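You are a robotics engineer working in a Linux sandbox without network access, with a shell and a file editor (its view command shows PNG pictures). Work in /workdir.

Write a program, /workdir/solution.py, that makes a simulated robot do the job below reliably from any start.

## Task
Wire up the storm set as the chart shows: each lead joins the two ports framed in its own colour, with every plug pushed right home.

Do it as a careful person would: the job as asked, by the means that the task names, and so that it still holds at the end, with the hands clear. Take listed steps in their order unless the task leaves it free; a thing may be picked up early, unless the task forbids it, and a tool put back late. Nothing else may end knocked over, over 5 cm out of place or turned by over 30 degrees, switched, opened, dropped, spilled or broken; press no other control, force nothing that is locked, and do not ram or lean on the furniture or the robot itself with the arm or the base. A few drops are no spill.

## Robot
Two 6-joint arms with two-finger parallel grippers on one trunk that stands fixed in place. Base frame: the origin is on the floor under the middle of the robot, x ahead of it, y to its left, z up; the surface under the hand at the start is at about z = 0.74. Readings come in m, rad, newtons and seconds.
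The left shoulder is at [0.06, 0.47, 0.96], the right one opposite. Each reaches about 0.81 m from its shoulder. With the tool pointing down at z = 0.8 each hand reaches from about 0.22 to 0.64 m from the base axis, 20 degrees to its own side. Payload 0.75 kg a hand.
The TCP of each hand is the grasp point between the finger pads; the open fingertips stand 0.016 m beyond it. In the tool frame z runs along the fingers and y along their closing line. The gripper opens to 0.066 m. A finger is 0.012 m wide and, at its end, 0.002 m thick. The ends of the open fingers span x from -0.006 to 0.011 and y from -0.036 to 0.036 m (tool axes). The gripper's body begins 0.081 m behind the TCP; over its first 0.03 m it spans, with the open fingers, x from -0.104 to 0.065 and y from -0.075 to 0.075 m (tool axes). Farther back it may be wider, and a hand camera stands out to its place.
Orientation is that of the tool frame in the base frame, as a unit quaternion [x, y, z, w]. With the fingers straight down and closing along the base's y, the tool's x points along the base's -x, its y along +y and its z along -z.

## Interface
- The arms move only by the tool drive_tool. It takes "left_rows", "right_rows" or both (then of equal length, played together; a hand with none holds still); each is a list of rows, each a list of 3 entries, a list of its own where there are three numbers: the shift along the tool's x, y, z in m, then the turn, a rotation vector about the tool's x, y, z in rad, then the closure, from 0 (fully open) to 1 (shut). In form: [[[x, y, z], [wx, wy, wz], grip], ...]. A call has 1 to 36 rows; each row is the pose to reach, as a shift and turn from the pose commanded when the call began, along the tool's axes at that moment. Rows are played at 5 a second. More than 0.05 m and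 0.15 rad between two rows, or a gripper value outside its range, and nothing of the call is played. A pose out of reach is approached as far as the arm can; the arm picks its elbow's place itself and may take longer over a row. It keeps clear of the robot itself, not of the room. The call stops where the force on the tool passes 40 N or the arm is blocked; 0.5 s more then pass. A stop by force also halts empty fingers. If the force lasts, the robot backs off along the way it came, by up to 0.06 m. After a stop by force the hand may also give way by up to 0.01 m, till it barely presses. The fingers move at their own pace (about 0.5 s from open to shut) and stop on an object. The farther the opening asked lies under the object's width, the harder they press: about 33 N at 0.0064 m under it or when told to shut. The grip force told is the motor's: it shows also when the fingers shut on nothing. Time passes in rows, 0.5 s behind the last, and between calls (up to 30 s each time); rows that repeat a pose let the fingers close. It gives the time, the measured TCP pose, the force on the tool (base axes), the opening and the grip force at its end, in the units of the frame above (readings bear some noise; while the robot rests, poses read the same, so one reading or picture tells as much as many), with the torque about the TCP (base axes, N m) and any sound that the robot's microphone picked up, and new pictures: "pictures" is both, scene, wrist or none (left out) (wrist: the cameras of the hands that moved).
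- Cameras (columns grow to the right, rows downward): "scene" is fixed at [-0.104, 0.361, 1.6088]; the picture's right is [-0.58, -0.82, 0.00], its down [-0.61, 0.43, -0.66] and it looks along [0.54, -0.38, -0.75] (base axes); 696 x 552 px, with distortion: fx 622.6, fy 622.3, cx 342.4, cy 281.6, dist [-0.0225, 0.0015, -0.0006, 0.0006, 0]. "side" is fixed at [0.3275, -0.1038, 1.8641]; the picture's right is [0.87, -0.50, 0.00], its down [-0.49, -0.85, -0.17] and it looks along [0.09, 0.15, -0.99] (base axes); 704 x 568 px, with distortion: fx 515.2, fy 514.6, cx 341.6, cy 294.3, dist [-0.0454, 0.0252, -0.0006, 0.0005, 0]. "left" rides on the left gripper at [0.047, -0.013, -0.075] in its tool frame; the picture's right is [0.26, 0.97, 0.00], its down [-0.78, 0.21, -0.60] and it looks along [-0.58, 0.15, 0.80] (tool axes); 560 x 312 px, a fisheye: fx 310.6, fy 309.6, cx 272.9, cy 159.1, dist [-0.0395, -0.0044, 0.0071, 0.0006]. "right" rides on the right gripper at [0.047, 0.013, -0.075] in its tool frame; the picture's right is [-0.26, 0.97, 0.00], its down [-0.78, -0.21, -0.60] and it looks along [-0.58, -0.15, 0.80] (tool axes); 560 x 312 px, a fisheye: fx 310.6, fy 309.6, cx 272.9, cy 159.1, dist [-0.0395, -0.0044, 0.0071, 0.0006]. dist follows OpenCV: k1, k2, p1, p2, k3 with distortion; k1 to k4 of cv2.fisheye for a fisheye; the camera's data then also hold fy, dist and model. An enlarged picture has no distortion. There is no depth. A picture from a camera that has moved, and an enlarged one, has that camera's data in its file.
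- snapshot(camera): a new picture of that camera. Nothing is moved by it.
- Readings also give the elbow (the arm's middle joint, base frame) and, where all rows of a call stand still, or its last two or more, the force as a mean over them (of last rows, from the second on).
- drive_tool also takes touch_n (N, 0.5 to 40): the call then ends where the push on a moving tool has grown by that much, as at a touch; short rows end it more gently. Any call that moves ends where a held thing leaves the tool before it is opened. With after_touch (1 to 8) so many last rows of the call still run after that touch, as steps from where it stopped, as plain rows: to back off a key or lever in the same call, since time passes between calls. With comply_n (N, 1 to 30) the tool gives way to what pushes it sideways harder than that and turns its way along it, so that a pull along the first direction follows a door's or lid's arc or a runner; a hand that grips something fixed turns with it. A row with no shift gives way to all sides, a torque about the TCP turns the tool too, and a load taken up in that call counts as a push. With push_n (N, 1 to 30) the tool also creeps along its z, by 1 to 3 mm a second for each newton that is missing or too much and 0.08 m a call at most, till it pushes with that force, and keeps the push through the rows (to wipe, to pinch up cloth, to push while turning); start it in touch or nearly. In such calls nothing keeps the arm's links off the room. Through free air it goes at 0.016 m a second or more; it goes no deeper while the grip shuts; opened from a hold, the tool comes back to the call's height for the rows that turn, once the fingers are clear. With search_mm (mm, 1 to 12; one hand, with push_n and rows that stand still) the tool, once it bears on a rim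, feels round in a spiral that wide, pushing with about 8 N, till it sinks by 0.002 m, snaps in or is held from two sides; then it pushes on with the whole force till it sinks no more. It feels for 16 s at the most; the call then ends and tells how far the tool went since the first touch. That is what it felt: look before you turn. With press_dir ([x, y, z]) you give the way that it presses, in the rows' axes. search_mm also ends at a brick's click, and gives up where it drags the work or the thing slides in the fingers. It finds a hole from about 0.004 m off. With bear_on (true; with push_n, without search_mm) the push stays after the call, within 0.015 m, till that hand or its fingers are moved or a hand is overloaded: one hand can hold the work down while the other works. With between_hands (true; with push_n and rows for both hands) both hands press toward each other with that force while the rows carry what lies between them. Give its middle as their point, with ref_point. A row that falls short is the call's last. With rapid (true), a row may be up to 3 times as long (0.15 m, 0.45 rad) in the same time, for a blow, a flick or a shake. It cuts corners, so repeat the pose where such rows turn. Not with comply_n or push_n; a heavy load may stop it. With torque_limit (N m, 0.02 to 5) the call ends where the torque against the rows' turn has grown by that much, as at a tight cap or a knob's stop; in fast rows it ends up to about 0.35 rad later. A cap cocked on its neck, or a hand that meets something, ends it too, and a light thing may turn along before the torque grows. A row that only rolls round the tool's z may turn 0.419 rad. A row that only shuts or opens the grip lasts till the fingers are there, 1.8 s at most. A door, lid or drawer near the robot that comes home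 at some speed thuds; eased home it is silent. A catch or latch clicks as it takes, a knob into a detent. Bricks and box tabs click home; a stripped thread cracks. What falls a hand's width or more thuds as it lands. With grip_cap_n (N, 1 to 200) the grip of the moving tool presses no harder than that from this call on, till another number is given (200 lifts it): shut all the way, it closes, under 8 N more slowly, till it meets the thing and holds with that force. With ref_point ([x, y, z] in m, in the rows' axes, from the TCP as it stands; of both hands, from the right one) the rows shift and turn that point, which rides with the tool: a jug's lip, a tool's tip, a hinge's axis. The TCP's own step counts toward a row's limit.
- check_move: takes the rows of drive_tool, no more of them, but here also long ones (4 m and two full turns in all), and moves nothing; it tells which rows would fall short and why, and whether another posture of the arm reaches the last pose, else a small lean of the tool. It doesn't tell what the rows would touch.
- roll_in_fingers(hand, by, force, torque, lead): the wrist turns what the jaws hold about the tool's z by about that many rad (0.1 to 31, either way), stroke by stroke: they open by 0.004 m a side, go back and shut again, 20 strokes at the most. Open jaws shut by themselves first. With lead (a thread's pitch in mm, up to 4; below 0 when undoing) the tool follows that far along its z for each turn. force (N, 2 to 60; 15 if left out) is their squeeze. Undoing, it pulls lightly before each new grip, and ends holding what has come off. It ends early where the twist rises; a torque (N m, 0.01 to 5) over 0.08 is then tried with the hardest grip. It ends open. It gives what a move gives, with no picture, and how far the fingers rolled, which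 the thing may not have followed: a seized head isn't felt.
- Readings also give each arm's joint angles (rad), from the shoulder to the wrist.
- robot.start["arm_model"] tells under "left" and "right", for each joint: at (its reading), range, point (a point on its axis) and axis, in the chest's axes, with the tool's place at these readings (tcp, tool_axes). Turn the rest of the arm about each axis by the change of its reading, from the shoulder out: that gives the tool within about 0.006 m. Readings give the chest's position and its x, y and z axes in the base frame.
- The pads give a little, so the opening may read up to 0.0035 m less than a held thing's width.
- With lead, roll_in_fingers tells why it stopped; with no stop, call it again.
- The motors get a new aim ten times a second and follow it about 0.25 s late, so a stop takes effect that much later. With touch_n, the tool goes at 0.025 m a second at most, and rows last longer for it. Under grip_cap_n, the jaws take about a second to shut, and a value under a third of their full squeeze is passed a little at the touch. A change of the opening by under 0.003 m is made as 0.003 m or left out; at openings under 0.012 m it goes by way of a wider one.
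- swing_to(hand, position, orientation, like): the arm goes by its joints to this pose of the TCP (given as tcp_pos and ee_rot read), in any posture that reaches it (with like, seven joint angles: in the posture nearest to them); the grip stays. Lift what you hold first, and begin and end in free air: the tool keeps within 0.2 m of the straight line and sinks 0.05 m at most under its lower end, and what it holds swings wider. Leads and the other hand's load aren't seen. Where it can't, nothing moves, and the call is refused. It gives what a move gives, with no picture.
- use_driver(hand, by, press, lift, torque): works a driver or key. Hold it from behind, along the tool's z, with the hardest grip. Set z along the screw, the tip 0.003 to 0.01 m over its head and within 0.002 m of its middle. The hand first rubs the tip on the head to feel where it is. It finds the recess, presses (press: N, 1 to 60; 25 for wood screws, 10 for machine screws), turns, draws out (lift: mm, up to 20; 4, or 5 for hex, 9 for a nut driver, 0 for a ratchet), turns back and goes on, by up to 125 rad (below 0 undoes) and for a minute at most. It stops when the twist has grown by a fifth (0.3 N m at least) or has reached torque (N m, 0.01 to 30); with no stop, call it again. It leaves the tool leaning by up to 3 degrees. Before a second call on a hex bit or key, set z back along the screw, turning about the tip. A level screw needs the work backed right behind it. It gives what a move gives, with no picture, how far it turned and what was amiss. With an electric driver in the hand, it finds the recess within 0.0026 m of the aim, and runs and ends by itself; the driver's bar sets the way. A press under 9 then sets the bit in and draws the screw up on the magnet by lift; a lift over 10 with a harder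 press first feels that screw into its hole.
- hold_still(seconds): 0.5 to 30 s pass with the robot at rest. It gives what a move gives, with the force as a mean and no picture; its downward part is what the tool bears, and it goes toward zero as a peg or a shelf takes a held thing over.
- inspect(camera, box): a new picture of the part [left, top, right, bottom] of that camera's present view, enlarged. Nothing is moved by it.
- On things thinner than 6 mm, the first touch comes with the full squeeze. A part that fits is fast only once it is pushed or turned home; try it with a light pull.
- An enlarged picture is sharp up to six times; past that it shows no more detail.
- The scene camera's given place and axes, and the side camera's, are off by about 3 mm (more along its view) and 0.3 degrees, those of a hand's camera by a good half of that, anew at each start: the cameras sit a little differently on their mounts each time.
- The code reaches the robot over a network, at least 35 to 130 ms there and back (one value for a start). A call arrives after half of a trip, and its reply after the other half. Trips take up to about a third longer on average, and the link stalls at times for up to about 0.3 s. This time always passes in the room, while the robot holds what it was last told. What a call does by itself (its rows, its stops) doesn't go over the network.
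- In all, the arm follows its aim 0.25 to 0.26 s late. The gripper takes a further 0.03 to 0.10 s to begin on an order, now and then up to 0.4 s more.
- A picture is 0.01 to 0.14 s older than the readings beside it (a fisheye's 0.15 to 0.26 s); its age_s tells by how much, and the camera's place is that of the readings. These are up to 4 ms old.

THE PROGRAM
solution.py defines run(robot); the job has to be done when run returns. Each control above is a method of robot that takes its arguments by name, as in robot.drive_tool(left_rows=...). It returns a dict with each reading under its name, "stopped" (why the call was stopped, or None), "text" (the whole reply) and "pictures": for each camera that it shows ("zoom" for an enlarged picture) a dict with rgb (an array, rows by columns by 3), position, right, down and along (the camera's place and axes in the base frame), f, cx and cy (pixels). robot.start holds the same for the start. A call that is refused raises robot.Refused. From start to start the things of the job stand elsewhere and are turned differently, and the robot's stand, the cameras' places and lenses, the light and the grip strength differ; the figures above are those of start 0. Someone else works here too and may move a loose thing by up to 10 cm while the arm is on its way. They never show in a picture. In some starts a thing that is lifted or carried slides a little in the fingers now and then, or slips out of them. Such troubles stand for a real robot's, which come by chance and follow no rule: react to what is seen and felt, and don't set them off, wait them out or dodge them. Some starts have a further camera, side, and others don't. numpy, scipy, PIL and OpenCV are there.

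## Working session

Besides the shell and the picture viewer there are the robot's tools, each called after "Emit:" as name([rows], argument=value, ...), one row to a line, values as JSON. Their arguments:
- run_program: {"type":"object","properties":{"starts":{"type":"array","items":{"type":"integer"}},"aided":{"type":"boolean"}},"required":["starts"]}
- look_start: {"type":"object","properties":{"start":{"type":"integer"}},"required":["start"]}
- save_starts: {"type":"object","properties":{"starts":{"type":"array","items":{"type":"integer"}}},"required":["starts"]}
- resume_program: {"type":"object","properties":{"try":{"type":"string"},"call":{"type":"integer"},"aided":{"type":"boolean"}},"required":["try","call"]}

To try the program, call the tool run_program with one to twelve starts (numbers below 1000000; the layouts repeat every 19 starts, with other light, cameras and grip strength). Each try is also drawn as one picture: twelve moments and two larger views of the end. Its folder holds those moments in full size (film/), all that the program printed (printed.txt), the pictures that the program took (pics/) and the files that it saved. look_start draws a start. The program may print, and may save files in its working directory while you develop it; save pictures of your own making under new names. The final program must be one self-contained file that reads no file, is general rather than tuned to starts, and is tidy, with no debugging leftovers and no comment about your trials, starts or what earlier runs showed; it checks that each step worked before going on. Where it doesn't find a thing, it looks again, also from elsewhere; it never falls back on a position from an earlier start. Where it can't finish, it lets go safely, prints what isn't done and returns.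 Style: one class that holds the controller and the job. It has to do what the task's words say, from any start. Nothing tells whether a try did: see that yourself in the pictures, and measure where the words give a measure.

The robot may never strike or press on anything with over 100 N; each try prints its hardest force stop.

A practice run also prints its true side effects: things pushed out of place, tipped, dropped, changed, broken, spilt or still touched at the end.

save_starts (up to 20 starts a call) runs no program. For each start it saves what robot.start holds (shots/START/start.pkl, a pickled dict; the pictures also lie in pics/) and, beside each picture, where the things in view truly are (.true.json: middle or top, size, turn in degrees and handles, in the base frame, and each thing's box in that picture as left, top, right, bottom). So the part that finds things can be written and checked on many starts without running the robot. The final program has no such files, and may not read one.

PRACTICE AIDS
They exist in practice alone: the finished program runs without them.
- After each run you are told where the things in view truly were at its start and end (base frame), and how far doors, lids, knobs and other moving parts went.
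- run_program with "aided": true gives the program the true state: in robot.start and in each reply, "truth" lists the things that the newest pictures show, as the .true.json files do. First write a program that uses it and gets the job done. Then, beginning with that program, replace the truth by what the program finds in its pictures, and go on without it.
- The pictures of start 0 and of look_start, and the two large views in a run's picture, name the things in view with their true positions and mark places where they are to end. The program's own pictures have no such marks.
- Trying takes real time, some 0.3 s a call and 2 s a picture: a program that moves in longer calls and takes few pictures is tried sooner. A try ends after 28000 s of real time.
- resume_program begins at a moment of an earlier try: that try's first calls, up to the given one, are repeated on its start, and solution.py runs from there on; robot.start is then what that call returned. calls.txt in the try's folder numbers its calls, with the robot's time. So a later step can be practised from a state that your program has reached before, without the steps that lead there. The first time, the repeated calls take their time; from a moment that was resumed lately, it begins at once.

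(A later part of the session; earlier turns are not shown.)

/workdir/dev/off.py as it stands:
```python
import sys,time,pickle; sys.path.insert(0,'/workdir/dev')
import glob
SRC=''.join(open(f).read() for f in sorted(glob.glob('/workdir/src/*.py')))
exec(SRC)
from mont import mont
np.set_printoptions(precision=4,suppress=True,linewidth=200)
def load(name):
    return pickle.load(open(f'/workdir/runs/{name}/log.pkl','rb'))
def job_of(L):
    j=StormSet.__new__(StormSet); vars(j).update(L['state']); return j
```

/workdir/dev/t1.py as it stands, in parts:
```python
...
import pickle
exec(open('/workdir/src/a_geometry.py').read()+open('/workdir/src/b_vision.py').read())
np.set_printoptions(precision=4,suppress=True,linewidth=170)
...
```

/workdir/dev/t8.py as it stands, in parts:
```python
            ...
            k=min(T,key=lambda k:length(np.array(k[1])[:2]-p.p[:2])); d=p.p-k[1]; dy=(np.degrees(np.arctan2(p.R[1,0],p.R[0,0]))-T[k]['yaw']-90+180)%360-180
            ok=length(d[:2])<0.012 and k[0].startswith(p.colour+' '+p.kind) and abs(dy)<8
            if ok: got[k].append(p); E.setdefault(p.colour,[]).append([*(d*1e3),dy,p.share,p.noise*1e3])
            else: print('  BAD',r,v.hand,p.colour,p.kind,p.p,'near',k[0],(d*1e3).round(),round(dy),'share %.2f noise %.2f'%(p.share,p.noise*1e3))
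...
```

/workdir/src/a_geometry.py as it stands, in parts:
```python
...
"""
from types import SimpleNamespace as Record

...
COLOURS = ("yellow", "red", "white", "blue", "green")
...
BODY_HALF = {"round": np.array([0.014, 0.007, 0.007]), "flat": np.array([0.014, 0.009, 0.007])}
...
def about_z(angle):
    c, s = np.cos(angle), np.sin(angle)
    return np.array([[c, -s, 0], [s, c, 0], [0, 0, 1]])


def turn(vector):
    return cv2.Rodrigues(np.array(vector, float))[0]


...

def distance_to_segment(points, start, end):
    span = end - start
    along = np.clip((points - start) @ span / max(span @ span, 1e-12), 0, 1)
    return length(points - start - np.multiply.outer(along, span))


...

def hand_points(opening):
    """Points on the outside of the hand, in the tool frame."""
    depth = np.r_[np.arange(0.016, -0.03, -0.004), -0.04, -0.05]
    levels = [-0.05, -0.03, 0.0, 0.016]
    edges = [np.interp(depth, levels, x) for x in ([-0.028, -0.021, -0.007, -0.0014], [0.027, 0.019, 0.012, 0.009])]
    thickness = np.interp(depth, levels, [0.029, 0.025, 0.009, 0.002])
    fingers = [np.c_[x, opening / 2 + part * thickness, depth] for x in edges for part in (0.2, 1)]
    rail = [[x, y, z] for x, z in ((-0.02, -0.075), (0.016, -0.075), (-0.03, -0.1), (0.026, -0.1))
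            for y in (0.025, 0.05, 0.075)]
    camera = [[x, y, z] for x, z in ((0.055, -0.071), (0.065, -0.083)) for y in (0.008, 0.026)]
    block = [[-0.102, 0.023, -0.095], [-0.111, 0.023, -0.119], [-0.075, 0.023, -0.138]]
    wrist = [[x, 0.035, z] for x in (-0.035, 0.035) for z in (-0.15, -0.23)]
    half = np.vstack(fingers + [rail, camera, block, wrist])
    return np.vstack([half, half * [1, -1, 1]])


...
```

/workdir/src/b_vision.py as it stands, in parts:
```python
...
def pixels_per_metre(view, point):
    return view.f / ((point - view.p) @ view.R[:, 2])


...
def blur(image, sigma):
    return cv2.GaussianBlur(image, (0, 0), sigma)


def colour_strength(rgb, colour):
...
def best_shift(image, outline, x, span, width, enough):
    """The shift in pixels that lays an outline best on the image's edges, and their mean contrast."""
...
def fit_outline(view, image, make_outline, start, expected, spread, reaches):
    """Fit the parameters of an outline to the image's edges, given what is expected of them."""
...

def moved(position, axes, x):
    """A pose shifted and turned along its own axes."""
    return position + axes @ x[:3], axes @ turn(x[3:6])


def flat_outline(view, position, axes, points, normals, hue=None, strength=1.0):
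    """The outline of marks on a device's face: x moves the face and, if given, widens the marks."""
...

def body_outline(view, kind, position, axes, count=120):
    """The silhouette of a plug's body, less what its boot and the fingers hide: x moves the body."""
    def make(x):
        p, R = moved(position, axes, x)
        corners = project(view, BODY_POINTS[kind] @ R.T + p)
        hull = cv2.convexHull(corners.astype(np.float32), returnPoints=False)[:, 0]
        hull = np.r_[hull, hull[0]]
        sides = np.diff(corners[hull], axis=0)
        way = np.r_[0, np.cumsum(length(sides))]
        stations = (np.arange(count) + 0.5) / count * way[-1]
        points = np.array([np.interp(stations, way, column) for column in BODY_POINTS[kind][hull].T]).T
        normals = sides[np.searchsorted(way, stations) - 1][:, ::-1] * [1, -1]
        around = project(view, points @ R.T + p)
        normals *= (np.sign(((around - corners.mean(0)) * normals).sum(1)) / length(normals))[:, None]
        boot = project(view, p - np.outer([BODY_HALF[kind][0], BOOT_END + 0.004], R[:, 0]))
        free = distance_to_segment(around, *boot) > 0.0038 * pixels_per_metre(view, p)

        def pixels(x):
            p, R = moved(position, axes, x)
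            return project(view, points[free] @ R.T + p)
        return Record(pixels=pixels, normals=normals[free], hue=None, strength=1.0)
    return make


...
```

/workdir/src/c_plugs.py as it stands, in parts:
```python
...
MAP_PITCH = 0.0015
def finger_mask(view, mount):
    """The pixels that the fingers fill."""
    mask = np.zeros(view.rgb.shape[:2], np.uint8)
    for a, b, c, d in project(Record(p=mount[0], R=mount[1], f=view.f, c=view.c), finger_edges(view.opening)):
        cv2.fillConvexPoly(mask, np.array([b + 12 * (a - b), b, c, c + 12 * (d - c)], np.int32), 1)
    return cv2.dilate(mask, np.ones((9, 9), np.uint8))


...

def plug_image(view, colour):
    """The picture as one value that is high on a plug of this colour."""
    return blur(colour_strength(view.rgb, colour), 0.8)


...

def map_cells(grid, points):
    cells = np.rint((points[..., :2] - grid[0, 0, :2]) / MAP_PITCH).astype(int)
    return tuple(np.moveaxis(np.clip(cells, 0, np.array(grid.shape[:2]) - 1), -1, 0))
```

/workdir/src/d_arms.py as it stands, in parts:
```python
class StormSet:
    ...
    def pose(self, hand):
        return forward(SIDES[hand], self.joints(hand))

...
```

```bash
cd /workdir; python3 - <<'EOF'
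import re
p='src/a_geometry.py'; s=open(p).read()
s=s.replace("from types import","from functools import lru_cache\nfrom itertools import product\nfrom types import")
s=s.replace("def hand_points(opening):","@lru_cache\ndef hand_points(opening):")
s=s.replace("""def distance_to_segment(""","""def heading(axes):
    return np.arctan2(axes[1, 0], axes[0, 0])


def moved(position, axes, x):
    \"\"\"A pose shifted and turned along its own axes.\"\"\"
    return position + axes @ x[:3], axes @ turn(x[3:6])


def drawn_back(position, axes, way):
    return position - way * axes[:, 2], axes


def hand_pose(position, axes, grip):
    \"\"\"Where the TCP is when a plug that lies in the fingers as `grip` tells has this pose.\"\"\"
    tool = axes @ grip.R.T
    return position - tool @ grip.p, tool


def distance_to_segment(""")
open(p,'w').write(s)

p='src/b_vision.py'; s=open(p).read()
s=s.replace('''def moved(position, axes, x):
    """A pose shifted and turned along its own axes."""
    return position + axes @ x[:3], axes @ turn(x[3:6])


''','')
s=s.replace("def body_outline(view, kind, position, axes, count=120):","def body_outline(view, kind, position, axes, held, count=120):")
s=s.replace("""        free = distance_to_segment(around, *boot) > 0.0038 * pixels_per_metre(view, p)
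""","""        free = distance_to_segment(around, *boot) > 0.0038 * pixels_per_metre(view, p)
        if held:
            towards = np.sign((view.p - p) @ R)
            free &= (points[:, 1] * towards[1] < BODY_HALF[kind][1] - 0.002) | (points[:, 0] * towards[0] > 0.009)
""")
open(p,'w').write(s)

p='src/c_plugs.py'; s=open(p).read()
s=s[:s.index("def plug_image(")]+'''def map_cells(grid, points):
    cells = np.rint((points[..., :2] - grid[0, 0, :2]) / MAP_PITCH).astype(int)
    return tuple(np.moveaxis(np.clip(cells, 0, np.array(grid.shape[:2]) - 1), -1, 0))


def patch(along, across):
    """Points all over a level rectangle."""
    return np.array([[x, y, 0] for x in np.arange(*along, 0.003) for y in np.arange(*across, 0.003)])


def fit_plug(view, plug, spread, span, trials=(), held=False):
    """A plug as a picture shows it, from the best of some trial moves and of shifts within `span`."""
    image, scale = blur(colour_strength(view.rgb, plug.colour), 0.8), pixels_per_metre(view, plug.p)
    make = body_outline(view, plug.kind, plug.p, plug.R, held)
    trials = [np.zeros(6), *np.array(trials, float)]
    shifts, contrasts = zip(*[best_shift(image, make(x), x, span * scale, 0.001 * scale, 25) for x in trials])
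    best = np.argmax(contrasts)
    start = trials[best] + np.r_[plug.R.T @ view.R[:, :2] @ shifts[best] / scale, 0, 0, 0]
    fit = fit_outline(view, image, make, start, np.zeros(6), spread, scale * np.geomspace(0.002, 0.0006, 5))
    if fit is None or fit.share < 0.5:
        return None
    p, R = moved(plug.p, plug.R, fit.x)
    return Record(colour=plug.colour, kind=plug.kind, p=p, R=R, quality=fit.share - fit.noise / scale / 0.001)


def find_plugs(view, grid, labels):
    """The plugs that lie in a picture, given its map of the table. A plug points away from its cord."""
    yaws = np.outer(np.linspace(-1.5, 1.5, 14), np.eye(6)[5])
    fan = np.array([[[-way, (way - 0.014) * aside, 0] for aside in np.linspace(-0.9, 0.9, 21)]
                    for way in np.linspace(0.018, 0.042, 9)])
    plugs = []
    for index, colour in enumerate(COLOURS):
        mask = (labels == index).astype(np.uint8)
        depth = cv2.distanceTransform(cv2.morphologyEx(mask, cv2.MORPH_CLOSE, np.ones((3, 3))), cv2.DIST_L2, 5)
        _, _, sizes, centres = cv2.connectedComponentsWithStats((depth * MAP_PITCH > 0.0055).astype(np.uint8))
        for area, (column, row) in zip(sizes[1:, cv2.CC_STAT_AREA] * MAP_PITCH ** 2, centres[1:]):
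            if not 10e-6 < area < 800e-6:
                continue
            fits = [fit_plug(view, Record(colour=colour, kind=kind, p=grid[round(row), round(column)], R=np.eye(3)),
                             [0.004, 0.004, 0.0015, 0.03, 0.03, 3], 0.003, yaws) for kind in BODY_HALF]
            plug = max(filter(None, fits), key=lambda fit: fit.quality, default=None)
            if plug is None or plug.quality < 0.45:
                continue
            both_ways = [about_z(heading(plug.R) + half) for half in (0, np.pi)]
            cords = [mask[map_cells(grid, plug.p + fan @ R.T)].any(1).mean() for R in both_ways]
            if np.ptp(cords) > 0.3:
                plug.R = both_ways[np.argmax(cords)]
                plugs.append(plug)
    return plugs
'''
s=s.replace("np.ones((9, 9), np.uint8))","np.ones((15, 15), np.uint8))")
open(p,'w').write(s)
EOF
sed -i 's/p.share,p.noise\*1e3\])/p.quality,0])/; s/'"'"'share %.2f noise %.2f'"'"'%(p.share,p.noise\*1e3)/p.quality/; s/length(d\[:2\])<0.012/length(d[:2])<0.019/' dev/t8.py; python3 dev/t8.py
```

```text
010_start0 1.3s 10 [2, 1, 2, 2, 1, 2, 2, 1, 2, 1] []
010_start2 1.2s 10 [1, 2, 1, 2, 2, 2, 1, 1, 1, 2] []
010_start5 1.0s 10 [1, 2, 1, 2, 2, 1, 1, 0, 1, 1] [('blue round plug', (0.275, -0.506, 0.747))]
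010_start7 1.0s 10 [1, 2, 1, 0, 1, 1, 1, 1, 1, 1] [('red round plug', (0.328, 0.14, 0.747))]
011_start1 1.1s 10 [1, 1, 1, 2, 1, 1, 1, 2, 1, 1] []
011_start10 1.2s 10 [1, 2, 1, 1, 2, 1, 1, 1, 1, 1] []
011_start11 1.0s 10 [2, 1, 1, 2, 1, 1, 1, 1, 1, 1] []
011_start12 1.0s 10 [1, 1, 1, 1, 1, 1, 1, 1, 2, 2] []
011_start13 1.1s 10 [2, 1, 1, 2, 2, 1, 2, 2, 2, 1] []
011_start14 1.1s 10 [1, 1, 1, 1, 1, 1, 1, 2, 2, 1] []
011_start17 1.1s 10 [1, 2, 1, 1, 1, 1, 2, 2, 2, 1] []
011_start3 1.0s 10 [1, 2, 1, 2, 1, 1, 1, 1, 2, 1] []
011_start4 1.1s 10 [2, 1, 2, 2, 1, 1, 1, 1, 0, 2] [('green flat plug', (0.312, -0.012, 0.747))]
011_start6 1.1s 10 [1, 2, 1, 0, 1, 1, 1, 0, 2, 2] [('red round plug', (0.386, 0.159, 0.747)), ('blue round plug', (0.38, -0.388, 0.747))]
011_start8 1.1s 10 [1, 1, 2, 1, 1, 1, 1, 1, 2, 1] []
011_start9 1.1s 10 [1, 1, 1, 1, 2, 1, 1, 1, 1, 1] []
yellow 43 mean [ 2.29  1.22 -1.05 -0.8   0.81  0.  ] std [3.43 3.2  2.27 1.01 0.07 0.  ] min share 0.4874549544029616 max noise 0.0
red 41 mean [ 2.38  1.18 -1.73 -0.37  0.8   0.  ] std [3.82 2.65 2.   0.92 0.07 0.  ] min share 0.5962329478226264 max noise 0.0
blue 37 mean [2.08 1.09 0.18 0.53 0.82 0.  ] std [4.42 2.82 1.99 1.26 0.06 0.  ] min share 0.6972459375472374 max noise 0.0
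green 43 mean [ 2.4   0.67 -2.64  0.39  0.78  0.  ] std [4.89 2.53 2.06 0.71 0.13 0.  ] min share 0.4535175317591727 max noise 0.0
white 39 mean [1.44 0.91 1.15 0.09 0.81 0.  ] std [4.67 3.05 2.37 1.05 0.06 0.  ] min share 0.5864130351708042 max noise 0.0
```

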